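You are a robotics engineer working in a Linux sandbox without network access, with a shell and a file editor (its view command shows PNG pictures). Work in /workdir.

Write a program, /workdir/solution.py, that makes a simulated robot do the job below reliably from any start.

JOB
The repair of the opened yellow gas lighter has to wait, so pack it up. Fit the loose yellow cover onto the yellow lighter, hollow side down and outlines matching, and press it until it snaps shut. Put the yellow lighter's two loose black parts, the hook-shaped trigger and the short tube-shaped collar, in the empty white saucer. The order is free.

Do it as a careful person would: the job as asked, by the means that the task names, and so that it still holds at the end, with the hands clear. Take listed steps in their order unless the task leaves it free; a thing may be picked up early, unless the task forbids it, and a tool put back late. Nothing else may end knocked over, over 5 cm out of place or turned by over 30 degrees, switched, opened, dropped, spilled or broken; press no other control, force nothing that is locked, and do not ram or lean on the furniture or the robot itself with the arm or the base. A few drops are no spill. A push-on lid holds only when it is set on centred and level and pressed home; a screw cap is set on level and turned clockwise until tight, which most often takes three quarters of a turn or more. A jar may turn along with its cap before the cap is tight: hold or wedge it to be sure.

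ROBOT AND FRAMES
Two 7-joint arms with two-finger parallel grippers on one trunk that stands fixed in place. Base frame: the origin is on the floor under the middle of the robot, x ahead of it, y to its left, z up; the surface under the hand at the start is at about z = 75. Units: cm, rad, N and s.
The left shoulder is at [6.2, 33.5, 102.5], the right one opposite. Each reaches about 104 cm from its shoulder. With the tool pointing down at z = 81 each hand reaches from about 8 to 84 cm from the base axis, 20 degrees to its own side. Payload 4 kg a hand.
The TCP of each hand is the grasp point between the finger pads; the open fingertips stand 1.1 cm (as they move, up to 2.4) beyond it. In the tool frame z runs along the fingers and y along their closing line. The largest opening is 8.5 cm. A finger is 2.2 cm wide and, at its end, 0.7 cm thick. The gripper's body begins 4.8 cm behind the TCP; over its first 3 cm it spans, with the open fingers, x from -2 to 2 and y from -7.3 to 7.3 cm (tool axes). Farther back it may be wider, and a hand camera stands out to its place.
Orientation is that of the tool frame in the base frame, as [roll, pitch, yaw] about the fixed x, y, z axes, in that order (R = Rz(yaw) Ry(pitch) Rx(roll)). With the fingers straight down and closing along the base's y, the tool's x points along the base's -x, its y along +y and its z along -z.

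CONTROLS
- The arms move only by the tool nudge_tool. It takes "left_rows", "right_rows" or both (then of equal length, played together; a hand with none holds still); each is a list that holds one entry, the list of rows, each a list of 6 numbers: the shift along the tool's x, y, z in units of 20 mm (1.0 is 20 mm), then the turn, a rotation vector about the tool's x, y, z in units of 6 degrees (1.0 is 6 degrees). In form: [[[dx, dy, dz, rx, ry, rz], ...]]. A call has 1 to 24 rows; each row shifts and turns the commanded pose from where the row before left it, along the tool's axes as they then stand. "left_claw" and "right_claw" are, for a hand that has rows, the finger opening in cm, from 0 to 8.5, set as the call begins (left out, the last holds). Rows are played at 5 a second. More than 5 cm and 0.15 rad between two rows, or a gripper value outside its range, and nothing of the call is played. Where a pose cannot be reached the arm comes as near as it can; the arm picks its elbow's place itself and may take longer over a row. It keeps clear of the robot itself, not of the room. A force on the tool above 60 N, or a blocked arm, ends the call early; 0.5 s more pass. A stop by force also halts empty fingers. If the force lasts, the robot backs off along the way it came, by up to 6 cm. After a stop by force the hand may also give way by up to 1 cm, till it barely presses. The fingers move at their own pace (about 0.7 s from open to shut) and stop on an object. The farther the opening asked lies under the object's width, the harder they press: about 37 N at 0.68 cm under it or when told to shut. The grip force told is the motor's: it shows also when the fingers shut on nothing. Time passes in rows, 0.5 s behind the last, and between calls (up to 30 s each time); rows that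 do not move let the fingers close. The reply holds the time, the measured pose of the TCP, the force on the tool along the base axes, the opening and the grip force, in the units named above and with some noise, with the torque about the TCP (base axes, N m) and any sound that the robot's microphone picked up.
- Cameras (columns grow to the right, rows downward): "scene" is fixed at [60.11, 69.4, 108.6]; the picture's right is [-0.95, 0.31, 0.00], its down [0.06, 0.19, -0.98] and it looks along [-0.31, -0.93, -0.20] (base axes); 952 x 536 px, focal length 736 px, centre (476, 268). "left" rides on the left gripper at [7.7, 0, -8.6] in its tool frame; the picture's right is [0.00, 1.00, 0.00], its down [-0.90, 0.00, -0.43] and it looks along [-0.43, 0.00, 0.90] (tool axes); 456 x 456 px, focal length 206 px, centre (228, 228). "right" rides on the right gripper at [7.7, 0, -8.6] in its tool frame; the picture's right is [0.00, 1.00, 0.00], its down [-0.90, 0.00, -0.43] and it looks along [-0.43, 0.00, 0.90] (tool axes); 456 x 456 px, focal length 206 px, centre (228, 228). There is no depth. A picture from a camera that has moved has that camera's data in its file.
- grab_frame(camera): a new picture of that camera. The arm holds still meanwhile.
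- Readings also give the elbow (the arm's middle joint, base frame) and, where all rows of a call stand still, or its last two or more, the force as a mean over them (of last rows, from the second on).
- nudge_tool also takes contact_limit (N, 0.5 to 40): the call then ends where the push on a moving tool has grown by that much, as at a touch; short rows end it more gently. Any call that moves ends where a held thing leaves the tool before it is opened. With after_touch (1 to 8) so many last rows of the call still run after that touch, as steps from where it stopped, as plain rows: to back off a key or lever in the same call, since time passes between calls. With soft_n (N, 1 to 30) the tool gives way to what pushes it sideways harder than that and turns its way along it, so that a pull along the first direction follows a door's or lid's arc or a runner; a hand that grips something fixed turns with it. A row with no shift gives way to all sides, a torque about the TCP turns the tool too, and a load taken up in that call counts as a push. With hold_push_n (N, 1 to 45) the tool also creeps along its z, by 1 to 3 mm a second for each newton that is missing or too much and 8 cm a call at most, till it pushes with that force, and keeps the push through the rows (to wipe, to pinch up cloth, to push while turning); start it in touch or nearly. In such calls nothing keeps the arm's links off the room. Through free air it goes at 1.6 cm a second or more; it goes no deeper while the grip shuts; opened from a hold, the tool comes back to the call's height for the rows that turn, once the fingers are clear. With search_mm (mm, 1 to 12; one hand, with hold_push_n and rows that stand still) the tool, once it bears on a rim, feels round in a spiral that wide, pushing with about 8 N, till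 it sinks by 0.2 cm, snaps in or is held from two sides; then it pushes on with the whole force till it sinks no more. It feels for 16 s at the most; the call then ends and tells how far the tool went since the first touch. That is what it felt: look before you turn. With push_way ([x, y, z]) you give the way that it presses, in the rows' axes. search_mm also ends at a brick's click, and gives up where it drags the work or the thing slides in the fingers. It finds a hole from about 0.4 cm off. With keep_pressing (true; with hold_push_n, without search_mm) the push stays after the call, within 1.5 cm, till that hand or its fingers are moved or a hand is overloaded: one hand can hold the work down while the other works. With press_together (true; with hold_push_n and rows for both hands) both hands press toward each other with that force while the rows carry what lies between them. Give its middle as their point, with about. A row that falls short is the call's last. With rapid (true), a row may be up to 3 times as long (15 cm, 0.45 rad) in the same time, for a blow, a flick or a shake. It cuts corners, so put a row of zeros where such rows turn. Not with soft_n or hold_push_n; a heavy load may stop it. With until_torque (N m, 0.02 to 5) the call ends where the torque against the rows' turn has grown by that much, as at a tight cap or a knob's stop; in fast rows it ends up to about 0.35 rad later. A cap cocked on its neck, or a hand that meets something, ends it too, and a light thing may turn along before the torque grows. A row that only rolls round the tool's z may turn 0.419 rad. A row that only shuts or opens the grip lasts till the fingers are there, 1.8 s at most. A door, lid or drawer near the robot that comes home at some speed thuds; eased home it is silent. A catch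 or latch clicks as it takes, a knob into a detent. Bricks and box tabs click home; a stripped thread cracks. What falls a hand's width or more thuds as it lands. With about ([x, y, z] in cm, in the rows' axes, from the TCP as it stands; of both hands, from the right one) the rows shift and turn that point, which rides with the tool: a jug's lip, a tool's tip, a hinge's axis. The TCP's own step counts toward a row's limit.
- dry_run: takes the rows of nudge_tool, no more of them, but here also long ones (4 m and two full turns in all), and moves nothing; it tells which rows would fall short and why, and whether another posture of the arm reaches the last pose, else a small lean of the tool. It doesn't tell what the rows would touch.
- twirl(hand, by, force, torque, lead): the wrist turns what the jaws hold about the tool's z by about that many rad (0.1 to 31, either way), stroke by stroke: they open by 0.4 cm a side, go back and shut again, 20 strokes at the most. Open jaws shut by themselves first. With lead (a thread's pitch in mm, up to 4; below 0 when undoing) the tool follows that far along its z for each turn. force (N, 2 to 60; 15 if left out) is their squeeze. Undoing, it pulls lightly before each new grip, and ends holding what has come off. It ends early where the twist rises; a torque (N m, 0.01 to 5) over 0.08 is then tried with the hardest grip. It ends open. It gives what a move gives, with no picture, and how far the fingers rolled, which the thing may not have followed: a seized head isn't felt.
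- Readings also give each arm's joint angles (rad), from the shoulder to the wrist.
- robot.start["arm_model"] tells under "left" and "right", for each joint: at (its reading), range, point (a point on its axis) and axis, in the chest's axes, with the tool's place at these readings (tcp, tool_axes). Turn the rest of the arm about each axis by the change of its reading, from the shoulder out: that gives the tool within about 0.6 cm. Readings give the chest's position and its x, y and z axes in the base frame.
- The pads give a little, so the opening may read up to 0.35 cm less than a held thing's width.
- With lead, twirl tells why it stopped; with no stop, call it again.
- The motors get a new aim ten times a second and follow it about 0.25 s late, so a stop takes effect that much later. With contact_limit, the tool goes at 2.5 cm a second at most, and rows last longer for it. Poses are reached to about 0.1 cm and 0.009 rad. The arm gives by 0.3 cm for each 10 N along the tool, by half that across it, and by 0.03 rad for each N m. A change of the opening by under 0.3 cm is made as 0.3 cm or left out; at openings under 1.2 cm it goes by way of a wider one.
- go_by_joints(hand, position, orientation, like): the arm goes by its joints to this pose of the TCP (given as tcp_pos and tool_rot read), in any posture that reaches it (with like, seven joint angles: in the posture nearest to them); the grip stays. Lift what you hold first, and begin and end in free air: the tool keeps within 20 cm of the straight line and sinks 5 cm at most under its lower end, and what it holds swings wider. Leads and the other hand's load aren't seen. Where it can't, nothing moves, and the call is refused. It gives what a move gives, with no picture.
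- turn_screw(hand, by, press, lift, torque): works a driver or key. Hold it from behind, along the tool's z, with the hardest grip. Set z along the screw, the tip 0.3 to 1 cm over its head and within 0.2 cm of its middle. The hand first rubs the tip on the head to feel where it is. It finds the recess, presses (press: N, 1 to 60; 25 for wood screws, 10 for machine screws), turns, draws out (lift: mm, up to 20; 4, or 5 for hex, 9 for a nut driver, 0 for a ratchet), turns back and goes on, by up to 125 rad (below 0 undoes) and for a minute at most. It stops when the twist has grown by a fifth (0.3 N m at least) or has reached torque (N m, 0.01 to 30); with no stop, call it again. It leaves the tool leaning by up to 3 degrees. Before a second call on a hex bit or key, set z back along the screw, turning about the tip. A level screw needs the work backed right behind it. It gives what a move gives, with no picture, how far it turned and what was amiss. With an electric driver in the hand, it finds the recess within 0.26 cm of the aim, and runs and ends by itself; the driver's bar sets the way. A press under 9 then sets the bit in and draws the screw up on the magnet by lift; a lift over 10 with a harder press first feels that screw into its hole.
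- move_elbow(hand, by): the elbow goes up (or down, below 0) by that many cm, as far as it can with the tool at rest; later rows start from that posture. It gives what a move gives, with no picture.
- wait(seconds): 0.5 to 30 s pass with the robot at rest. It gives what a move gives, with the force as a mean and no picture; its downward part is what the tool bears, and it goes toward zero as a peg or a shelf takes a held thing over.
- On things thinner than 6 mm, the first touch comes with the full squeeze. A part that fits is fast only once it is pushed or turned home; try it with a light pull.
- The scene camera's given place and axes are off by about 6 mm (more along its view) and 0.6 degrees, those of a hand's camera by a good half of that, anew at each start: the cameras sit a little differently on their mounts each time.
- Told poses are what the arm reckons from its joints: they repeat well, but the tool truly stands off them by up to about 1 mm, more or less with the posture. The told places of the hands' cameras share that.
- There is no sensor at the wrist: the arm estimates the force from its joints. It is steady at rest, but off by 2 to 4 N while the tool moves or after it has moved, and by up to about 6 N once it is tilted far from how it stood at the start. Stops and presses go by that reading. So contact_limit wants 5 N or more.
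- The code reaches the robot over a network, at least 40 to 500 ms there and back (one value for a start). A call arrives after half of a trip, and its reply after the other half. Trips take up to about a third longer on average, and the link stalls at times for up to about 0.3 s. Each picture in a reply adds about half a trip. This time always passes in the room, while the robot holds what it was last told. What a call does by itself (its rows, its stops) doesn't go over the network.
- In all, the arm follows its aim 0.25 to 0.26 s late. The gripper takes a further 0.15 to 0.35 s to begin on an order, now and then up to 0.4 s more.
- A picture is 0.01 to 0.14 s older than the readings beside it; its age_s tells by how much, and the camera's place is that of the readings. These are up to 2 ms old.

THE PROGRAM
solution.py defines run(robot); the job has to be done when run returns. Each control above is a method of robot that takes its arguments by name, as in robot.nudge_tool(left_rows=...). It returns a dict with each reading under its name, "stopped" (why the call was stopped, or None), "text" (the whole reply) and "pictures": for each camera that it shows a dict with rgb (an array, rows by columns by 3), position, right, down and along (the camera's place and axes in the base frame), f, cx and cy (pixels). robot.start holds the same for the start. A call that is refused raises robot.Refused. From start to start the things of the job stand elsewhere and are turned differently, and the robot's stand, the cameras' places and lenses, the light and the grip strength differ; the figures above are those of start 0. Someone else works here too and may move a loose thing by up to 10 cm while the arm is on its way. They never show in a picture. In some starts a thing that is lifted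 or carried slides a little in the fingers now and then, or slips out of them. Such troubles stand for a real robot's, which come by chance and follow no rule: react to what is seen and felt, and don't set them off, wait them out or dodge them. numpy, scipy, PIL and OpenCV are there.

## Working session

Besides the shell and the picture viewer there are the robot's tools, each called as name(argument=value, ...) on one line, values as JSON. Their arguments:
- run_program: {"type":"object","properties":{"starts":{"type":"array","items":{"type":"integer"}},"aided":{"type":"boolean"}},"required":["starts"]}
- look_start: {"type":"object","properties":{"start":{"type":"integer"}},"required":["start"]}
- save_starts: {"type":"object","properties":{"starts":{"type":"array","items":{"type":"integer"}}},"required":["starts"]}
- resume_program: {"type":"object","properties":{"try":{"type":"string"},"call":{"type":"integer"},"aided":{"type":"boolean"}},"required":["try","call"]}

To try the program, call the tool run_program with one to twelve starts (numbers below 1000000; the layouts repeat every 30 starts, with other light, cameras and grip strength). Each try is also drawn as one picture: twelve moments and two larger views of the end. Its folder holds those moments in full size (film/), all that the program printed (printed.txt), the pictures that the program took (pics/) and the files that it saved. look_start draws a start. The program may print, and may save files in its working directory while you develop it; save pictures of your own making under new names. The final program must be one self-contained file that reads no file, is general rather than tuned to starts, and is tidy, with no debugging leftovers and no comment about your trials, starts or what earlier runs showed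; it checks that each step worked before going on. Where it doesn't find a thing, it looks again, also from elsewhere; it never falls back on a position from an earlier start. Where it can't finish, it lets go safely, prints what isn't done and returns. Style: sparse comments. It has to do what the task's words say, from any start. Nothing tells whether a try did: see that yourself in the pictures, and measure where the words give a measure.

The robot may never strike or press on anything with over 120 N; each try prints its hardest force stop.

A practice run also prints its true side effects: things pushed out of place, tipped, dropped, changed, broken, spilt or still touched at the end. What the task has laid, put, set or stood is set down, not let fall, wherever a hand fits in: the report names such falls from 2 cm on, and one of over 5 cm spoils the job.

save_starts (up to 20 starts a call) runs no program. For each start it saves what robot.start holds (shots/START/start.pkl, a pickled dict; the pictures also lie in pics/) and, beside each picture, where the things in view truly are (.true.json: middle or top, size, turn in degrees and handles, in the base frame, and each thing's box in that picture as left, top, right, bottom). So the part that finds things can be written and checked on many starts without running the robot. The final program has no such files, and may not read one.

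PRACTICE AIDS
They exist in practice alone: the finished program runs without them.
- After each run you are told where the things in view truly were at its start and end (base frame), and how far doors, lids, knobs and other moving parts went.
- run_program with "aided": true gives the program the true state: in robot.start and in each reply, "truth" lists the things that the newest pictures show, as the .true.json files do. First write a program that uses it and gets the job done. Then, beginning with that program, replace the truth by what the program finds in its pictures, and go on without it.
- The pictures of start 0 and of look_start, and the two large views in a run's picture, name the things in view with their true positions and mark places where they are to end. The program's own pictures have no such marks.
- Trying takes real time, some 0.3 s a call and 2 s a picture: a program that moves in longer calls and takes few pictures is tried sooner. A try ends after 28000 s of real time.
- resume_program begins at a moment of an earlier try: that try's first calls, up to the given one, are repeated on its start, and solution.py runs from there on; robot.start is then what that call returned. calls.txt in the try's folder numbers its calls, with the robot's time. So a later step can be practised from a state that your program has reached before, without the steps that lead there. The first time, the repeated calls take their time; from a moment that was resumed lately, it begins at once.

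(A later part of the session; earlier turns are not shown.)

run_program(starts=[15,21,23,24,25,26,27,29], aided=true)

```text
start 15: the program ran to its end; ended at 252 s after 132 calls; force stops 0; side effects: none; picture: runs/020_start15/film.png
truly, at the start (base frame, cm): gas lighter middle [43.1, 20.5, 75.7], turned 0.0 degrees; lighter trigger middle [43.9, -9.7, 75.4], turned -13.0 degrees; parts saucer middle [39.2, -25.1, 76.0], turned -110.0 degrees; lighter collar middle [74.0, 8.4, 75.9], turned -174.0 degrees; lighter cover middle [42.5, 33.7, 75.5], turned -90.0 degrees; tape roll middle [67.2, 44.5, 76.3], turned -70.0 degrees; ignition wire middle [40.5, 20.8, 76.1]; gas hose middle [39.8, 20.5, 75.6]; yellow lighter igniter button middle [37.7, 21.1, 75.9], slid to -0.0 (shut 0.0, open 0.4); yellow lighter gas lever middle [36.6, 20.1, 76.1], slid to -0.0 (shut 0.0, open 0.4); can cap middle [80.0, -33.0, 91.1], turned 110.0 degrees; yellow lighter flame lever middle [35.7, 18.8, 75.9], turned to 0.0 degrees (shut -14.0, open 14.0); nozzle insulator middle [63.7, 14.5, 75.4], turned -62.0 degrees; lace mat middle [70.0, 20.0, 75.0], its own corners [[57.6, 37.3, 75.0], [57.6, 2.6, 75.0], [82.4, 2.6, 75.0], [82.4, 37.3, 75.0]], 100% lying open; small screwdriver middle [67.5, 9.3, 75.8], turned 51.0 degrees; tweezers middle [60.5, 57.6, 75.4], turned -8.0 degrees
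truly, at the end (base frame, cm): gas lighter middle [43.1, 20.5, 75.7], turned 0.0 degrees; lighter trigger middle [39.9, -28.0, 76.0], turned -89.0 degrees; parts saucer middle [39.4, -25.5, 76.0], turned -111.0 degrees; lighter collar middle [38.7, -24.5, 76.6], turned 12.0 degrees; candle snuffer middle [58.6, -41.7, 76.6], turned -78.0 degrees; lighter cover middle [37.5, 20.5, 76.4], turned 0.0 degrees; tweezers middle [60.5, 57.6, 75.4], turned -8.0 degrees; tweezer arm middle [60.0, 58.1, 75.4], turned to -0.0 degrees (shut 0.0, open 4.0); pliers middle [59.8, 66.2, 75.8], turned -22.0 degrees; tape roll middle [67.2, 44.5, 76.3], turned -70.0 degrees
truly, parts that move: yellow lighter igniter button slides from 0 (shut) to 4 (open) mm: -0 at the start, -0 to -0 on the way, -0 at the end; yellow lighter gas lever slides from 0 (shut) to 4 (open) mm: -0 at the start, -0 to -0 on the way, -0 at the end; yellow lighter flame lever turns from -14 (shut) to 14 (open) degrees: 0 at the start, 0 to 0 on the way, 0 at the end; tweezer arm turns from 0 (shut) to 4 (open) degrees: -0 at the start, -0 to -0 on the way, -0 at the end; kitchen scale tare button slides from 0 (shut) to 2 (open) mm: -0 at the start, -0 to -0 on the way, -0 at the end
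pictures 34

start 21: the program ran to its end; ended at 228 s after 128 calls; force stops 0; side effects: none; picture: runs/020_start21/film.png
truly, at the start (base frame, cm): gas lighter middle [42.5, 2.9, 75.7], turned 20.0 degrees; lighter trigger middle [44.5, -8.9, 75.4], turned -31.0 degrees; parts saucer middle [42.4, -41.2, 76.0], turned 51.0 degrees; lighter collar middle [74.0, -6.6, 75.9], turned -174.0 degrees; lighter cover middle [42.5, 18.7, 75.5], turned -90.0 degrees; ignition wire middle [39.9, 2.3, 76.1]; can cap middle [80.0, -48.0, 91.1], turned 110.0 degrees; yellow lighter flame lever middle [36.0, -1.3, 75.9], turned to 0.0 degrees (shut -14.0, open 14.0); small screwdriver middle [67.5, -5.7, 75.8], turned 51.0 degrees; butane can middle [80.0, -48.0, 82.8], turned 110.0 degrees; candle snuffer middle [58.6, -56.7, 76.6], turned -78.0 degrees; nozzle insulator middle [63.7, -0.5, 75.4], turned -62.0 degrees; sponge middle [68.0, -61.0, 76.6]; lace mat middle [70.0, 5.0, 75.0], its own corners [[57.6, 22.3, 75.0], [57.6, -12.4, 75.0], [82.4, -12.4, 75.0], [82.4, 22.3, 75.0]], 100% lying open; tape roll middle [67.2, 29.5, 76.3], turned -70.0 degrees; tweezers middle [60.5, 42.6, 75.4], turned -8.0 degrees
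truly, at the end (base frame, cm): gas lighter middle [42.5, 2.8, 75.7], turned 20.0 degrees; lighter trigger middle [42.4, -42.7, 76.0], turned -109.0 degrees; parts saucer middle [42.4, -41.3, 76.0], turned 51.0 degrees; lighter collar middle [42.7, -39.3, 76.4], turned 172.0 degrees; pliers middle [59.8, 51.2, 75.8], turned -22.0 degrees; tweezers middle [60.5, 42.6, 75.4], turned -8.0 degrees; candle snuffer middle [58.6, -56.7, 76.6], turned -78.0 degrees; tweezer arm middle [60.0, 43.1, 75.4], turned to -0.0 degrees (shut 0.0, open 4.0)
truly, parts that move: yellow lighter flame lever turns from -14 (shut) to 14 (open) degrees: 0 at the start, 0 to 0 on the way, 0 at the end; tweezer arm turns from 0 (shut) to 4 (open) degrees: -0 at the start, -0 to -0 on the way, -0 at the end; yellow lighter gas lever slides from 0 (shut) to 4 (open) mm: -0 at the start, -0 to -0 on the way, -0 at the end; yellow lighter igniter button slides from 0 (shut) to 4 (open) mm: -0 at the start, -0 to -0 on the way, -0 at the end
pictures 35

start 23: the program ran to its end; ended at 192 s after 102 calls; force stops 0; side effects: none; picture: runs/020_start23/film.png
truly, at the start (base frame, cm): gas lighter middle [43.1, 10.5, 75.7], turned 0.0 degrees; lighter trigger middle [39.9, 2.7, 75.4], turned -112.0 degrees; parts saucer middle [42.4, -24.9, 76.0], turned 36.0 degrees; lighter collar middle [74.0, -1.6, 75.9], turned -174.0 degrees; ignition wire middle [40.5, 10.8, 76.1]; gas hose middle [39.8, 10.5, 75.6]; lighter cover middle [42.5, 23.7, 75.5], turned -90.0 degrees; small screwdriver middle [67.5, -0.7, 75.8], turned 51.0 degrees; lace mat middle [70.0, 10.0, 75.0], its own corners [[57.6, 27.3, 75.0], [57.6, -7.4, 75.0], [82.4, -7.4, 75.0], [82.4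, 27.3, 75.0]], 100% lying open; tape roll middle [67.2, 34.5, 76.3], turned -70.0 degrees
truly, at the end (base frame, cm): gas lighter middle [43.1, 10.4, 75.7], turned 0.0 degrees; lighter trigger middle [42.9, -26.1, 76.0], turned -87.0 degrees; parts saucer middle [42.4, -24.9, 76.0], turned 36.0 degrees; lighter collar middle [42.2, -22.7, 76.4], turned -166.0 degrees; candle snuffer middle [58.6, -51.7, 76.6], turned -78.0 degrees; tweezers middle [60.5, 47.6, 75.4], turned -8.0 degrees; pliers middle [59.8, 56.2, 75.8], turned -22.0 degrees; tweezer arm middle [60.0, 48.1, 75.4], turned to -0.0 degrees (shut 0.0, open 4.0)
truly, parts that move: tweezer arm turns from 0 (shut) to 4 (open) degrees: -0 at the start, -0 to -0 on the way, -0 at the end; yellow lighter flame lever turns from -14 (shut) to 14 (open) degrees: 0 at the start, 0 to 0 on the way, 0 at the end; yellow lighter gas lever slides from 0 (shut) to 4 (open) mm: -0 at the start, -0 to -0 on the way, -0 at the end; yellow lighter igniter button slides from 0 (shut) to 4 (open) mm: -0 at the start, -0 to -0 on the way, -0 at the end
pictures 27

start 24: the program ran to its end; ended at 195 s after 102 calls; force stops 0; side effects: none; picture: runs/020_start24/film.png
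truly, at the start (base frame, cm): gas lighter middle [48.1, 5.5, 75.7], turned 0.0 degrees; lighter trigger middle [54.2, -1.0, 75.4], turned -114.0 degrees; parts saucer middle [51.5, -35.3, 76.0], turned 48.0 degrees; lighter collar middle [79.0, -6.6, 75.9], turned -174.0 degrees; lighter cover middle [47.5, 18.7, 75.5], turned -90.0 degrees; ignition wire middle [45.5, 5.8, 76.1]; yellow lighter gas lever middle [41.6, 5.1, 76.1], slid to -0.0 (shut 0.0, open 0.4); gas hose middle [44.8, 5.5, 75.6]; yellow lighter flame lever middle [40.7, 3.8, 75.9], turned to 0.0 degrees (shut -14.0, open 14.0); small screwdriver middle [72.5, -5.7, 75.8], turned 51.0 degrees; nozzle insulator middle [68.7, -0.5, 75.4], turned -62.0 degrees
truly, at the end (base frame, cm): gas lighter middle [48.1, 5.4, 75.7], turned 0.0 degrees; lighter trigger middle [51.3, -36.6, 76.0], turned -103.0 degrees; parts saucer middle [51.5, -35.3, 76.0], turned 48.0 degrees; lighter collar middle [50.9, -33.6, 76.3], turned 179.0 degrees; pliers middle [64.8, 51.2, 75.8], turned -22.0 degrees; tweezers middle [65.5, 42.6, 75.4], turned -8.0 degrees; candle snuffer middle [63.6, -56.7, 76.6], turned -78.0 degrees; tweezer arm middle [65.0, 43.1, 75.4], turned to -0.0 degrees (shut 0.0, open 4.0)
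truly, parts that move: yellow lighter gas lever slides from 0 (shut) to 4 (open) mm: -0 at the start, -0 to -0 on the way, -0 at the end; yellow lighter flame lever turns from -14 (shut) to 14 (open) degrees: 0 at the start, 0 to 0 on the way, 0 at the end; tweezer arm turns from 0 (shut) to 4 (open) degrees: -0 at the start, -0 to -0 on the way, -0 at the end; yellow lighter igniter button slides from 0 (shut) to 4 (open) mm: -0 at the start, -0 to -0 on the way, -0 at the end
pictures 27

start 25: the program ran to its end; ended at 178 s after 102 calls; force stops 0; side effects: none; picture: runs/020_start25/film.png
truly, at the start (base frame, cm): gas lighter middle [48.1, 5.5, 75.7], turned 0.0 degrees; lighter trigger middle [53.9, -2.4, 75.4], turned -43.0 degrees; parts saucer middle [43.6, -30.7, 76.0], turned 138.0 degrees; lighter collar middle [79.0, -6.6, 75.9], turned -174.0 degrees; lighter cover middle [47.5, 18.7, 75.5], turned -90.0 degrees; ignition wire middle [45.5, 5.8, 76.1]; yellow lighter igniter button middle [42.7, 6.1, 75.9], slid to -0.0 (shut 0.0, open 0.4); yellow lighter gas lever middle [41.6, 5.1, 76.1], slid to -0.0 (shut 0.0, open 0.4); gas hose middle [44.8, 5.5, 75.6]; yellow lighter flame lever middle [40.7, 3.8, 75.9], turned to 0.0 degrees (shut -14.0, open 14.0); small screwdriver middle [72.5, -5.7, 75.8], turned 51.0 degrees; nozzle insulator middle [68.7, -0.5, 75.4], turned -62.0 degrees; tape roll middle [72.2, 29.5, 76.3], turned -70.0 degrees; lace mat middle [75.0, 5.0, 75.0], its own corners [[62.6, 22.3, 75.0], [62.6, -12.4, 75.0], [87.4, -12.4, 75.0], [87.4, 22.3, 75.0]], 100% lying open
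truly, at the end (base frame, cm): gas lighter middle [48.3, 5.4, 75.7], turned -1.0 degrees; lighter trigger middle [43.4, -32.5, 76.0], turned -93.0 degrees; parts saucer middle [43.6, -30.8, 76.0], turned 138.0 degrees; lighter collar middle [42.6, -29.9, 76.3], turned -172.0 degrees; candle snuffer middle [63.6, -56.7, 76.6], turned -78.0 degrees
truly, parts that move: yellow lighter igniter button slides from 0 (shut) to 4 (open) mm: -0 at the start, -0 to -0 on the way, -0 at the end; yellow lighter gas lever slides from 0 (shut) to 4 (open) mm: -0 at the start, -0 to -0 on the way, -0 at the end; yellow lighter flame lever turns from -14 (shut) to 14 (open) degrees: 0 at the start, 0 to 0 on the way, 0 at the end; tweezer arm turns from 0 (shut) to 4 (open) degrees: -0 at the start, -0 to -0 on the way, -0 at the end
pictures 27

start 26: the program ran to its end; ended at 294 s after 146 calls; force stops 0; side effects: none; picture: runs/020_start26/film.png
truly, at the start (base frame, cm): gas lighter middle [41.0, 13.4, 75.7], turned 13.0 degrees; lighter trigger middle [36.0, -2.7, 75.4], turned -160.0 degrees; parts saucer middle [45.6, -26.2, 76.0], turned -71.0 degrees; lighter collar middle [74.0, 3.4, 75.9], turned -174.0 degrees; lighter cover middle [42.5, 28.7, 75.5], turned -90.0 degrees; tape roll middle [67.2, 39.5, 76.3], turned -70.0 degrees; ignition wire middle [38.4, 13.1, 76.1]; lace mat middle [70.0, 15.0, 75.0], its own corners [[57.6, 32.3, 75.0], [57.6, -2.4, 75.0], [82.4, -2.4, 75.0], [82.4, 32.3, 75.0]], 100% lying open; gas hose middle [37.7, 12.6, 75.6]; yellow lighter igniter button middle [35.6, 12.8, 75.9], slid to -0.0 (shut 0.0, open 0.4); yellow lighter gas lever middle [34.7, 11.5, 76.1], slid to -0.0 (shut 0.0, open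 0.4); yellow lighter flame lever middle [34.2, 10.0, 75.9], turned to 0.0 degrees (shut -14.0, open 14.0); small screwdriver middle [67.5, 4.3, 75.8], turned 51.0 degrees; tweezers middle [60.5, 52.6, 75.4], turned -8.0 degrees; tweezer arm middle [60.0, 53.1, 75.4], turned to -0.0 degrees (shut 0.0, open 4.0); spare slide catch middle [81.0, 17.4, 75.3], turned 16.0 degrees
truly, at the end (base frame, cm): gas lighter middle [41.0, 13.4, 75.7], turned 13.0 degrees; lighter trigger middle [46.0, -27.6, 76.0], turned 89.0 degrees; parts saucer middle [45.6, -26.2, 76.0], turned -71.0 degrees; lighter collar middle [45.0, -24.8, 76.3], turned -170.0 degrees; candle snuffer middle [58.6, -46.7, 76.6], turned -78.0 degrees; tweezers middle [60.5, 52.6, 75.4], turned -8.0 degrees; tweezer arm middle [60.0, 53.1, 75.4], turned to -0.0 degrees (shut 0.0, open 4.0); pliers middle [59.8, 61.2, 75.8], turned -22.0 degrees; tape roll middle [67.2, 39.5, 76.3], turned -70.0 degrees; sponge middle [68.0, -51.0, 76.6]
truly, parts that move: yellow lighter igniter button slides from 0 (shut) to 4 (open) mm: -0 at the start, -0 to -0 on the way, -0 at the end; yellow lighter gas lever slides from 0 (shut) to 4 (open) mm: -0 at the start, -0 to -0 on the way, -0 at the end; yellow lighter flame lever turns from -14 (shut) to 14 (open) degrees: 0 at the start, 0 to 0 on the way, 0 at the end; tweezer arm turns from 0 (shut) to 4 (open) degrees: -0 at the start, -0 to -0 on the way, -0 at the end; spray bottle trigger turns from 0 (shut) to 20 (open) degrees: -0 at the start, -0 to -0 on the way, -0 at the end
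pictures 38

start 27: the program ran to its end; ended at 187 s after 102 calls; force stops 0; side effects: none; picture: runs/020_start27/film.png
truly, at the start (base frame, cm): gas lighter middle [40.2, 7.3, 75.7], turned 34.0 degrees; lighter trigger middle [48.8, 25.0, 75.4], turned 147.0 degrees; parts saucer middle [48.9, -19.8, 76.0], turned -74.0 degrees; lighter collar middle [74.0, 3.4, 75.9], turned -174.0 degrees; lighter cover middle [42.5, 28.7, 75.5], turned -90.0 degrees; small screwdriver middle [67.5, 4.3, 75.8], turned 51.0 degrees; yellow lighter flame lever middle [35.0, 1.7, 75.9], turned to 0.0 degrees (shut -14.0, open 14.0); can cap middle [80.0, -38.0, 91.1], turned 110.0 degrees; yellow lighter gas lever middle [35.0, 3.3, 76.1], slid to -0.0 (shut 0.0, open 0.4); ignition wire middle [37.9, 6.0, 76.1]; gas hose middle [37.5, 5.3, 75.6]; tape roll middle [67.2, 39.5, 76.3], turned -70.0 degrees; yellow lighter igniter button middle [35.4, 4.8, 75.9], slid to -0.0 (shut 0.0, open 0.4); lace mat middle [70.0, 15.0, 75.0], its own corners [[57.6, 32.3, 75.0], [57.6, -2.4, 75.0], [82.4, -2.4, 75.0], [82.4, 32.3, 75.0]], 100% lying open; butane can middle [80.0, -38.0, 82.8], turned 110.0 degrees; candle snuffer middle [58.6, -46.7, 76.6], turned -78.0 degrees
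truly, at the end (base frame, cm): gas lighter middle [40.2, 7.2, 75.7], turned 34.0 degrees; lighter trigger middle [48.5, -21.3, 76.0], turned 97.0 degrees; parts saucer middle [48.9, -19.8, 76.0], turned -74.0 degrees; lighter collar middle [47.4, -18.7, 76.3], turned -161.0 degrees; candle snuffer middle [58.6, -46.7, 76.6], turned -78.0 degrees; tweezers middle [60.5, 52.6, 75.4], turned -8.0 degrees; tweezer arm middle [60.0, 53.1, 75.4], turned to -0.0 degrees (shut 0.0, open 4.0); pliers middle [59.8, 61.2, 75.8], turned -22.0 degrees; sponge middle [68.0, -51.0, 76.6]; tape roll middle [67.2, 39.5, 76.3], turned -70.0 degrees
truly, parts that move: yellow lighter flame lever turns from -14 (shut) to 14 (open) degrees: 0 at the start, 0 to 0 on the way, 0 at the end; yellow lighter gas lever slides from 0 (shut) to 4 (open) mm: -0 at the start, -0 to -0 on the way, -0 at the end; yellow lighter igniter button slides from 0 (shut) to 4 (open) mm: -0 at the start, -0 to -0 on the way, -0 at the end; tweezer arm turns from 0 (shut) to 4 (open) degrees: -0 at the start, -0 to -0 on the way, -0 at the end
pictures 27

start 29: the program ran to its end; ended at 171 s after 102 calls; force stops 0; side effects: none; picture: runs/020_start29/film.png
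truly, at the start (base frame, cm): gas lighter middle [38.1, 5.5, 75.7], turned 0.0 degrees; lighter trigger middle [35.6, -3.6, 75.4], turned 140.0 degrees; parts saucer middle [33.5, -17.3, 76.0], turned -173.0 degrees; lighter collar middle [69.0, -6.6, 75.9], turned -174.0 degrees; lighter cover middle [37.5, 18.7, 75.5], turned -90.0 degrees; tape roll middle [62.2, 29.5, 76.3], turned -70.0 degrees; tweezers middle [55.5, 42.6, 75.4], turned -8.0 degrees; small screwdriver middle [62.5, -5.7, 75.8], turned 51.0 degrees; tweezer arm middle [55.0, 43.1, 75.4], turned to -0.0 degrees (shut 0.0, open 4.0); ignition wire middle [35.5, 5.8, 76.1]; gas hose middle [34.8, 5.5, 75.6]; yellow lighter igniter button middle [32.7, 6.1, 75.9], slid to -0.0 (shut 0.0, open 0.4); nozzle insulator middle [58.7, -0.5, 75.4], turned -62.0 degrees; yellow lighter flame lever middle [30.7, 3.8, 75.9], turned to 0.0 degrees (shut -14.0, open 14.0); tape tile middle [68.5, 37.5, 75.1], turned -82.0 degrees; yellow lighter gas lever middle [31.6, 5.1, 76.1], slid to -0.0 (shut 0.0, open 0.4)
truly, at the end (base frame, cm): gas lighter middle [38.2, 5.5, 75.7], turned 0.0 degrees; lighter trigger middle [34.1, -18.4, 76.0], turned 105.0 degrees; parts saucer middle [33.5, -17.3, 76.0], turned -173.0 degrees; lighter collar middle [32.3, -15.3, 76.4], turned -151.0 degrees; pliers middle [54.8, 51.3, 75.8], turned -22.0 degrees; tweezers middle [55.5, 42.6, 75.4], turned -8.0 degrees; candle snuffer middle [53.6, -56.6, 76.6], turned -78.0 degrees; tweezer arm middle [55.0, 43.1, 75.4], turned to -0.0 degrees (shut 0.0, open 4.0); magnifying glass middle [57.0, 71.0, 75.9], turned -65.0 degrees; can cap middle [75.0, -48.0, 91.1], turned 110.0 degrees; tape roll middle [62.2, 29.5,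 76.3], turned -70.0 degrees
truly, parts that move: tweezer arm turns from 0 (shut) to 4 (open) degrees: -0 at the start, -0 to -0 on the way, -0 at the end; yellow lighter igniter button slides from 0 (shut) to 4 (open) mm: -0 at the start, -0 to -0 on the way, -0 at the end; yellow lighter flame lever turns from -14 (shut) to 14 (open) degrees: 0 at the start, 0 to 0 on the way, 0 at the end; yellow lighter gas lever slides from 0 (shut) to 4 (open) mm: -0 at the start, -0 to -0 on the way, -0 at the end
pictures 27
```

```bash
cd /workdir; python3 dev/sum.py 020
```

```text
15 CL gap0.35 p22 SNAP [] trR!MISS [] trR [t] coR !SLIP [t] coR [ct] pics 34
21 CL!MISS CL gap0.16 p22 p30 SNAP TIPS [] trR [t] coR [ct] pics 35
23 CL gap0.23 p22 SNAP [] trR [t] coR [ct] pics 27
24 CL gap0.26 p22 SNAP [] trR [t] coR [ct] pics 27
25 CL gap0.17 p22 SNAP [] trR [t] coR [ct] pics 27
26 CL!MISS CL !SLIP !nosight CL !SLIP !nosight CL gap0.16 p22 SNAP [] trR [t] coR [ct] pics 38
27 CL gap0.27 p22 SNAP [] trR [t] coR [ct] pics 27
29 CL gap0.26 p22 SNAP [] trR [t] coR [ct] pics 27
```

```bash
cd /workdir; ls; ls dev; cat dev/build.sh; wc -l dev/*.py; cat dev/head.py
```

```text
dev
pics
runs
shots
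solution.py
start0
a1.py
ba.pkl
ba.py
ba0.py
ba2.pkl
ba2.py
build.sh
core.py
head.py
hook.py
lib0.py
lib1.py
m_left0.png
m_left1.png
m_right0.png
m_right1.png
m_scene0.png
m_scene1.png
mont.py
motion.py
motion_v1.py
outline0.pkl
rect.py
show.py
sum.py
t1.py
t10.py
t11.py
t12.py
t13.py
t14.py
t15.py
t16.py
t17.py
t2.py
t3.py
t4.py
t5.py
t6.py
t7.py
t8.py
t9.py
tables.txt
truth.py
v.png
vis.py
vision.py
vision_v1.py
x1.py
x2.py
x3.py
cd /workdir
cat dev/head.py dev/tables.txt dev/vision.py > dev/vis.py
cat dev/vis.py dev/motion.py > dev/core.py
if [ "$1" = final ]; then cp dev/core.py solution.py; else cat dev/core.py dev/hook.py $1 > solution.py; fi
python3 -c "import ast;ast.parse(open('/workdir/solution.py').read())"
    11 dev/a1.py
   118 dev/ba.py
    21 dev/ba0.py
   119 dev/ba2.py
   980 dev/core.py
    20 dev/head.py
    43 dev/hook.py
    46 dev/lib0.py
    56 dev/lib1.py
    10 dev/mont.py
   611 dev/motion.py
   529 dev/motion_v1.py
    22 dev/rect.py
    16 dev/show.py
    25 dev/sum.py
    15 dev/t1.py
    18 dev/t10.py
    20 dev/t11.py
    15 dev/t12.py
    14 dev/t13.py
    13 dev/t14.py
    22 dev/t15.py
    17 dev/t16.py
    16 dev/t17.py
    22 dev/t2.py
    26 dev/t3.py
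    21 dev/t4.py
    24 dev/t5.py
    28 dev/t6.py
    13 dev/t7.py
    17 dev/t8.py
    16 dev/t9.py
    16 dev/truth.py
   369 dev/vis.py
   324 dev/vision.py
   296 dev/vision_v1.py
    18 dev/x1.py
    17 dev/x2.py
    12 dev/x3.py
  3996 total
"""Packs up the opened yellow lighter: cover on, trigger and collar into the white saucer.

Lengths are in cm. Poses are 4 x 4 matrices in the base frame with z up. A hand's pose lies at its
TCP, with x toward its camera and y along the closing line of the fingers.
"""
import itertools

import cv2
import numpy as np
from scipy.ndimage import gaussian_filter1d, map_coordinates
from scipy.spatial.transform import Rotation

TABLE = 75.0
TABLE_EDGE = 20.5
SHELL_DEPTH = 0.9
SAUCER_RADIUS = 7.45
SAUCER_HEIGHT = 2.0

# The outline that cover and lighter share in their parting plane, x toward the barrel. Each row:
# x, y, height of the upright wall, radius of the rounding above it, height at which the wall begins.
```

```bash
cd /workdir; cat dev/vision.py
```

```text
# The loose parts as they lie, with x along the finger pads of their best grip.
TRIGGER = np.array([
    (0.05, 1.44), (-0.32, 1.2), (-1.04, 1.19), (-1.12, 0.2), (-1.08, -0.26), (-2.27, -0.24),
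    (-2.27, -0.6), (-1.09, -0.62), (-0.71, -1.07), (-0.69, -1.45), (2.3, -1.43), (2.3, -1.09),
    (0.61, -1.04), (0.19, -0.53), (0, 0.13), (0, 0.84),
])
COLLAR = np.array([(-1.4, -0.8), (1.4, -0.8), (1.4, 0.8), (-1.4, 0.8)])
PART_SHAPES = {'trigger': TRIGGER, 'collar': COLLAR}
PART_HEIGHTS = {'trigger': 0.8, 'collar': 1.7}


def turn(vector):
    return Rotation.from_rotvec(vector).as_matrix()


def wrap(angle):
    return (angle + np.pi) % (2 * np.pi) - np.pi


def pose(x=0.0, y=0.0, z=0.0, yaw=0.0, lean=(0.0, 0.0)):
    result = np.eye(4)
    result[:3, :3] = turn([*lean, 0]) @ turn([0, 0, yaw])
    result[:3, 3] = x, y, z
    return result


def angles(frame):
    """The yaw and the lean that pose() would take."""
    axis = np.cross([0, 0, 1], frame[:3, 2])
    lean = axis / np.sinc(np.arctan2(np.linalg.norm(axis), frame[2, 2]) / np.pi)
    level = turn(-lean) @ frame[:3, :3]
    return np.arctan2(level[1, 0], level[0, 0]), lean[:2]


def tilt(frame):
    return np.linalg.norm(angles(frame)[1])


def placed(frame, points):
    return points @ frame[:3, :3].T + frame[:3, 3]


def at_height(frame, z):
    return pose(z=z - frame[2, 3]) @ frame


def raised(frame, by):
    return pose(z=by) @ frame


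def levelled(frame, z):
    return pose(*frame[:2, 3], z, np.arctan2(frame[1, 0], frame[0, 0]))


def distance(a, b):
    return np.linalg.norm(a[:2, 3] - b[:2, 3])


def mismatch(a, b):
    """How far the ends of a shell lie apart between two poses, seen from above."""
    ends = np.array([(-7.8, 0, 0), (7.8, 0, 0)])
    return np.linalg.norm((placed(a, ends) - placed(b, ends))[:, :2], axis=1).max()


def ramp(value, low, high):
    return np.clip((value - low) / (high - low), 0, 1)


def disc(radius):
    return cv2.getStructuringElement(cv2.MORPH_ELLIPSE, (2 * round(radius) + 1,) * 2)


class View:
    """A picture of a hand camera."""

    def __init__(self, picture, opening):
        self.rgb = picture['rgb'].astype(np.float32)
        self.position = np.array(picture['position'], float)
        u, _, vt = np.linalg.svd(np.c_[picture['right'], picture['down'], picture['along']])
        self.axes = u @ vt
        self.frame = np.block([[self.axes, self.position[:, None]], [0, 0, 0, 1]])
        self.focal = picture['f']
        self.centre = np.array([picture['cx'], picture['cy']]) - 0.5
        self.clear = self.beside_gripper(opening)
        red, green, blue = np.moveaxis(self.rgb, 2, 0)
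        self.warmth = red - blue
        table = green[green > 1.15 * red + 10]
        self.table_level = np.median(table) if table.size > 2000 else 0.6 * np.median(green)

    def beside_gripper(self, opening):
        tip = np.interp(opening, [0, 4.2, 5.6, 8.5], [0, 34, 47, 76])
        top = np.interp(opening, [0, 4.2, 8.5], [12, 13, 24])
        side = np.array([(0, 135), (tip - 2, 135), (tip - 9, 55), (tip - 9, top), (tip + 30, top),
                         (tip + 55, 62), (tip + 115, 72), (260, 135), (260, 260), (0, 260)])
        mask = np.ones(self.rgb.shape[:2], np.uint8)
        for sign in (1, -1):
            corners = side * (sign, 1) * self.focal / 206 + self.centre
            cv2.fillPoly(mask, [corners.round().astype(np.int32)], 0)
        return mask

    def project(self, points):
        local = (points - self.position) @ self.axes
        return self.centre + self.focal * local[..., :2] / np.maximum(local[..., 2:], 0.1)

    def sample(self, image, pixels, order=1):
        return map_coordinates(image, [pixels[..., 1], pixels[..., 0]], order=order)


class Plan:
    """A view laid flat on a level plane, with how yellow, dark and white each cell is.

    Dark is measured against the ground around, which counts as at most so much brighter than the table.
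    """

    def __init__(self, view, z, cell, centre, reach, brighter=1.1):
        steps = np.arange(-reach, reach, cell)
        self.x, self.y = np.meshgrid(centre[0] + steps, centre[1] + steps)
        self.z, self.cell = z, cell
        pixels = view.project(np.dstack([self.x, self.y, np.full_like(self.x, z)])).astype(np.float32)
        rgb = cv2.remap(view.rgb, pixels, None, cv2.INTER_LINEAR, borderMode=cv2.BORDER_REPLICATE)
        self.seen = (cv2.remap(view.clear, pixels, None, cv2.INTER_NEAREST) > 0) & (self.x > TABLE_EDGE)
        red, green, blue = np.moveaxis(rgb, 2, 0)
        self.value = value = rgb.max(2)
        self.yellow = ramp(red - blue, 20, 45) * ramp(green - blue, 5, 20)
        ground = cv2.morphologyEx(cv2.blur(value, (3, 3)), cv2.MORPH_CLOSE, disc(1.8 / cell))
        ground = np.clip(ground, 1, brighter * view.table_level)
        self.dark = ramp(value / ground, 0.85, 0.6) * ramp(red - blue, 45, 25)
        self.white = ramp(red / (green + 1), 0.8, 0.9) * ramp(blue / view.table_level, 0.6, 0.8)

    def stencil(self, rings, margin):
        half = int((np.linalg.norm(rings[0], axis=1).max() + margin) / self.cell) + 2
        size = 2 * half + 1
        inside = np.zeros((4 * size, 4 * size), np.uint8)
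        cv2.fillPoly(inside, [(4 * (ring / self.cell + half) + 1.5).round().astype(np.int32) for ring in rings], 1)
        gap = cv2.distanceTransform(1 - inside, cv2.DIST_L2, 3) * self.cell / 4
        around = (gap > 0.25 * margin) & (gap < margin)
        weights = (inside / inside.sum() - around / around.sum()).astype(np.float32)
        return 16 * cv2.resize(weights, (size, size), interpolation=cv2.INTER_AREA)

    def matches(self, cue, rings, margin, least, turns=60, faces=(1,)):
        """Where the cue fills a shape and not its surroundings: (score, pose), the best first."""
        field = np.where(self.seen, cue - 0.5, 0).astype(np.float32)
        scores = np.full(field.shape, -1.0, np.float32)
        choice = np.zeros(field.shape, int)
        options = [pose(yaw=2 * np.pi * i / turns) @ np.diag([1, face, 1, 1])
                   for face in faces for i in range(turns)]
        for i, option in enumerate(options):
            stencil = self.stencil([ring[:, :2] @ option[:2, :2].T for ring in rings], margin)
            score = cv2.filter2D(field, -1, stencil, borderType=cv2.BORDER_CONSTANT)
            choice[score > scores] = i
            scores = np.maximum(scores, score)
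        found = []
        while len(found) < 6 and scores.max() > least:
            spot = np.unravel_index(scores.argmax(), scores.shape)
            frame = pose(self.x[spot], self.y[spot], self.z) @ options[choice[spot]]
            found.append((scores[spot], frame))
            scores[self.within(frame, max(2.0, 0.7 * np.ptp(rings[0][:, 1])))] = -1
        return found

    def parts(self, name, least):
        faces = (1, -1) if name == 'trigger' else (1,)
        return self.matches(self.dark, [PART_SHAPES[name]], 0.7, least, faces=faces)

    def within(self, frame, radius):
        return np.hypot(self.x - frame[0, 3], self.y - frame[1, 3]) < radius

    def box(self, frame, x_range, y_range):
        offset = np.dstack([self.x - frame[0, 3], self.y - frame[1, 3]])
        x, y = np.moveaxis(offset @ frame[:2, :2], 2, 0)
        return (x > x_range[0]) & (x < x_range[1]) & (y > y_range[0]) & (y < y_range[1])


def edge_samples(ring):
    """Points every quarter centimetre along a ring, each followed by its outward normal."""
    samples = []
    for a, b in zip(ring, np.roll(ring, -1, axis=0)):
        dx, dy = (b - a)[:2]
        length = np.hypot(dx, dy)
        count = max(1, round(length / 0.25))
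        samples += [[*(a + (b - a) * (i + 0.5) / count), dy / length, -dx / length] for i in range(count)]
    return np.array(samples)


def shell_edges():
    outer, hole = edge_samples(SHELL), edge_samples(FINGER_HOLE)
    barrel = outer[:, 0] > 6.7
    flame_lever = (abs(outer[:, 0] + 1.9) < 0.5) & (outer[:, 1] < 0)
    guard = (hole[:, 0] > 1.1) & (hole[:, 1] > 0.3)
    return {'cover': np.vstack([outer, hole]),
            'lighter': np.vstack([outer[~barrel & ~flame_lever], hole[guard]])}


EDGES = shell_edges()


def silhouette(view, name, frame):
    """The shell's edge in the picture, and the outward normals there."""
    edges = EDGES[name]
    xy, (wall, radius, foot), normal = edges[:, :2], edges[:, 2:5].T, edges[:, 5:]
    up = 1 if name == 'cover' else -1
    eye = (view.position - frame[:3, 3]) @ frame[:3, :3]
    slope = np.maximum(up * ((xy - eye[:2]) * normal).sum(1) / eye[2], 0)
    secant = np.hypot(1, slope)
    z = np.where(slope > 0, wall + radius * slope / secant, foot)
    points = np.c_[xy - normal * (radius * (1 - 1 / secant))[:, None], up * z]
    pixels = view.project(placed(frame, points))
    along = view.project(placed(frame, points + 0.05 * np.c_[-normal[:, 1], normal[:, 0], 0 * z])) - pixels
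    along /= np.linalg.norm(along, axis=1, keepdims=True) + 1e-9
    return pixels, np.c_[-along[:, 1], along[:, 0]]


def edge_offsets(view, pixels, normals, reach):
    """How far out the yellow ends along each normal, and where that can be told."""
    steps = np.arange(-reach - 2, reach + 2.01, 0.5)
    profile = view.sample(view.warmth, pixels[:, None] + normals[:, None] * steps[:, None])
    fall = -2 * gaussian_filter1d(profile, 1.0, axis=1, order=1)
    rows = np.arange(len(pixels))
    peak = (fall * np.exp(-0.5 * (steps / (0.8 * reach)) ** 2))[:, 4:-4].argmax(1) + 4
    for _ in range(2):
        peak += np.array([fall[rows, peak + k] for k in (-1, 0, 1)]).argmax(0) - 1
    a, b, c = (fall[rows, peak + k] for k in (-1, 0, 1))
    offsets = steps[peak] + 0.5 * np.clip(0.5 * (a - c) / (a - 2 * b + c - 1e-6), -1, 1)
    outside = pixels + normals * (offsets[:, None] + 3)
    usable = ((b > 8) & (view.sample(view.clear, outside, 0) > 0) & (view.sample(view.clear, pixels, 0) > 0)
              & (view.sample(view.warmth, outside) < 35) & (view.sample(view.rgb.min(2), outside) < 235))
    return offsets, usable


def fit_shell(view, name, start, spread, bloom=0.4):
    """The pose at which the shell's edge meets the picture, and the share of the edge that does.

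    The spread tells how unsure the height, roll and pitch of the starting pose are, the bloom by how
    many pixels the yellow may run over its edge.
    """
    def moved(v):
        return start @ pose(*v[:4], v[4:6])

    values = np.zeros(7)  # shift, yaw, lean, bloom in pixels
    prior = np.array([3, 3, spread[0], 0.5, *spread[1:], bloom]) ** -2.0
    for reach in (10, 10, 8, 6, 5, 4, 3, 2.5, 2.5, 2.5):
        pixels, normals = silhouette(view, name, moved(values))
        errors, usable = edge_offsets(view, pixels + normals * values[6], normals, reach)
        slopes = [((silhouette(view, name, moved(values + step))[0] - pixels) * normals).sum(1) / 1e-4
                  for step in 1e-4 * np.eye(7)[:6]]
        jacobian = np.array(slopes + [np.ones(len(pixels))])
        weights = usable / (1 + (errors / (0.4 * reach - 0.6)) ** 2) ** 2 / max(0.3, reach / 6) ** 2
        values += np.linalg.solve((jacobian * weights) @ jacobian.T + np.diag(prior),
                                  (jacobian * weights) @ errors - prior * values)
    strayed = np.linalg.norm(values[:3]) > 2.5 or abs(values[6]) > 1.5
    return moved(values), 0 if strayed else np.mean(usable & (abs(errors) < 0.7))


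def is_open(view, frame):
    """The open lighter shows its black igniter where the cover is yellow, or white with glare."""
    x, y = np.meshgrid(np.linspace(-1.8, -0.4, 8), np.linspace(0.4, 1.0, 6))
    pixels = view.project(placed(frame, np.dstack([x, y, np.full_like(x, 0.3)])))
    red, warmth = (np.median(view.sample(image, pixels)) for image in (view.rgb[..., 0], view.warmth))
    return view.sample(view.clear, pixels, 0).mean() > 0.5 and red < 235 and warmth < min(40, 0.55 * red)


def see_shells(view, name, centre, reach, z=None, spread=(0.8, 0.005, 0.005)):
    """The cover or the open lighter near a place: (score, pose), the best first."""
    if z is None:
        z = TABLE + (SHELL_DEPTH if name == 'lighter' else 0)
    plan = Plan(view, z + (0.4 if name == 'cover' else -0.1), 0.25, centre, reach + 9)
    found = []
    for score, frame in plan.matches(plan.yellow, [SHELL, FINGER_HOLE], 1.2, 0.35):
        if np.linalg.norm(frame[:2, 3] - centre[:2]) < 1.4 * reach:
            fitted, share = fit_shell(view, name, at_height(frame, z), spread)
            if share > 0.4 and is_open(view, fitted) == (name == 'lighter'):
                found.append((score + share, fitted))
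    return sorted(found, key=lambda item: -item[0])


def best(found):
    return found[0][1] if found else None


def see_cover(view, centre, lighter):
    """The cover in any lean, also where it lies askew on the lighter so that their yellow runs together."""
    cover = best(see_shells(view, 'cover', centre, 12, spread=(0.8, 0.1, 0.1)))
    if is_open(view, lighter) or (cover is not None and distance(cover, lighter) > 5):
        return cover
    starts = [lighter @ pose(x, y, 0.15, lean=(-0.3 * y, 0)) for x in (-0.6, 0.6) for y in (-0.8, 0.8)]
    starts += [] if cover is None else [cover]
    fits = [fit_shell(view, 'cover', start, (0.05, 0.15, 0.04), bloom=0.05) for start in starts]
    cover, share = max(fits, key=lambda fit: fit[1] - tilt(fit[0]) / 10 - abs(fit[0][2, 3] - lighter[2, 3]) / 10)
    return cover if share > 0.3 and not is_open(view, cover) else None


def see_saucers(view, centre, reach, least=0.7):
    plan = Plan(view, TABLE + SAUCER_HEIGHT, 0.15, centre, reach + 9)
    rim = SAUCER_RADIUS * np.array([(np.cos(a), np.sin(a)) for a in np.arange(0, 2 * np.pi, 0.1)])
    return plan.matches(plan.white, [rim], 1.2, least, turns=1)


def see_parts(view, name, centre, reach):
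    return Plan(view, TABLE + PART_HEIGHTS[name] / 2, 0.15, centre, reach + 3, brighter=1.3).parts(name, 0.45)


def confirm_parts(view, name, centre):
    """The poses near a place where a dark thing of the part's shape and size lies, and their plan."""
    plan = Plan(view, TABLE + PART_HEIGHTS[name] / 2, 0.1, centre, 15)
    rivals = [match for other in PART_SHAPES if other != name for match in plan.parts(other, 0.6)]
    _, blobs = cv2.connectedComponents(((plan.dark > 0.7) & plan.seen).astype(np.uint8))
    frames = []
    for score, frame in plan.parts(name, 0.62):
        beaten = any(rival > score and distance(place, frame) < 2 for rival, place in rivals)
        area = np.isin(blobs, blobs[plan.within(frame, 1.0) & (blobs > 0)]).sum() * plan.cell ** 2
        if not beaten and 2.5 < area < 8.5:
            frames.append(frame)
    return frames, plan


def parts_in_saucer(view, saucer):
    plan = Plan(view, TABLE + 1.0, 0.1, saucer[:2, 3], 10)
    inside = plan.within(saucer, SAUCER_RADIUS - 0.8) & plan.seen
    plan.dark = inside * ramp(plan.value / np.median(plan.value[inside]), 0.65, 0.5)
    area = plan.dark.sum() * plan.cell ** 2
    if area < 2.0:
        return set()
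    if area > 7.0:
        return set(PART_SHAPES)
    return {max(PART_SHAPES, key=lambda name: plan.parts(name, -1)[0][0])}
```

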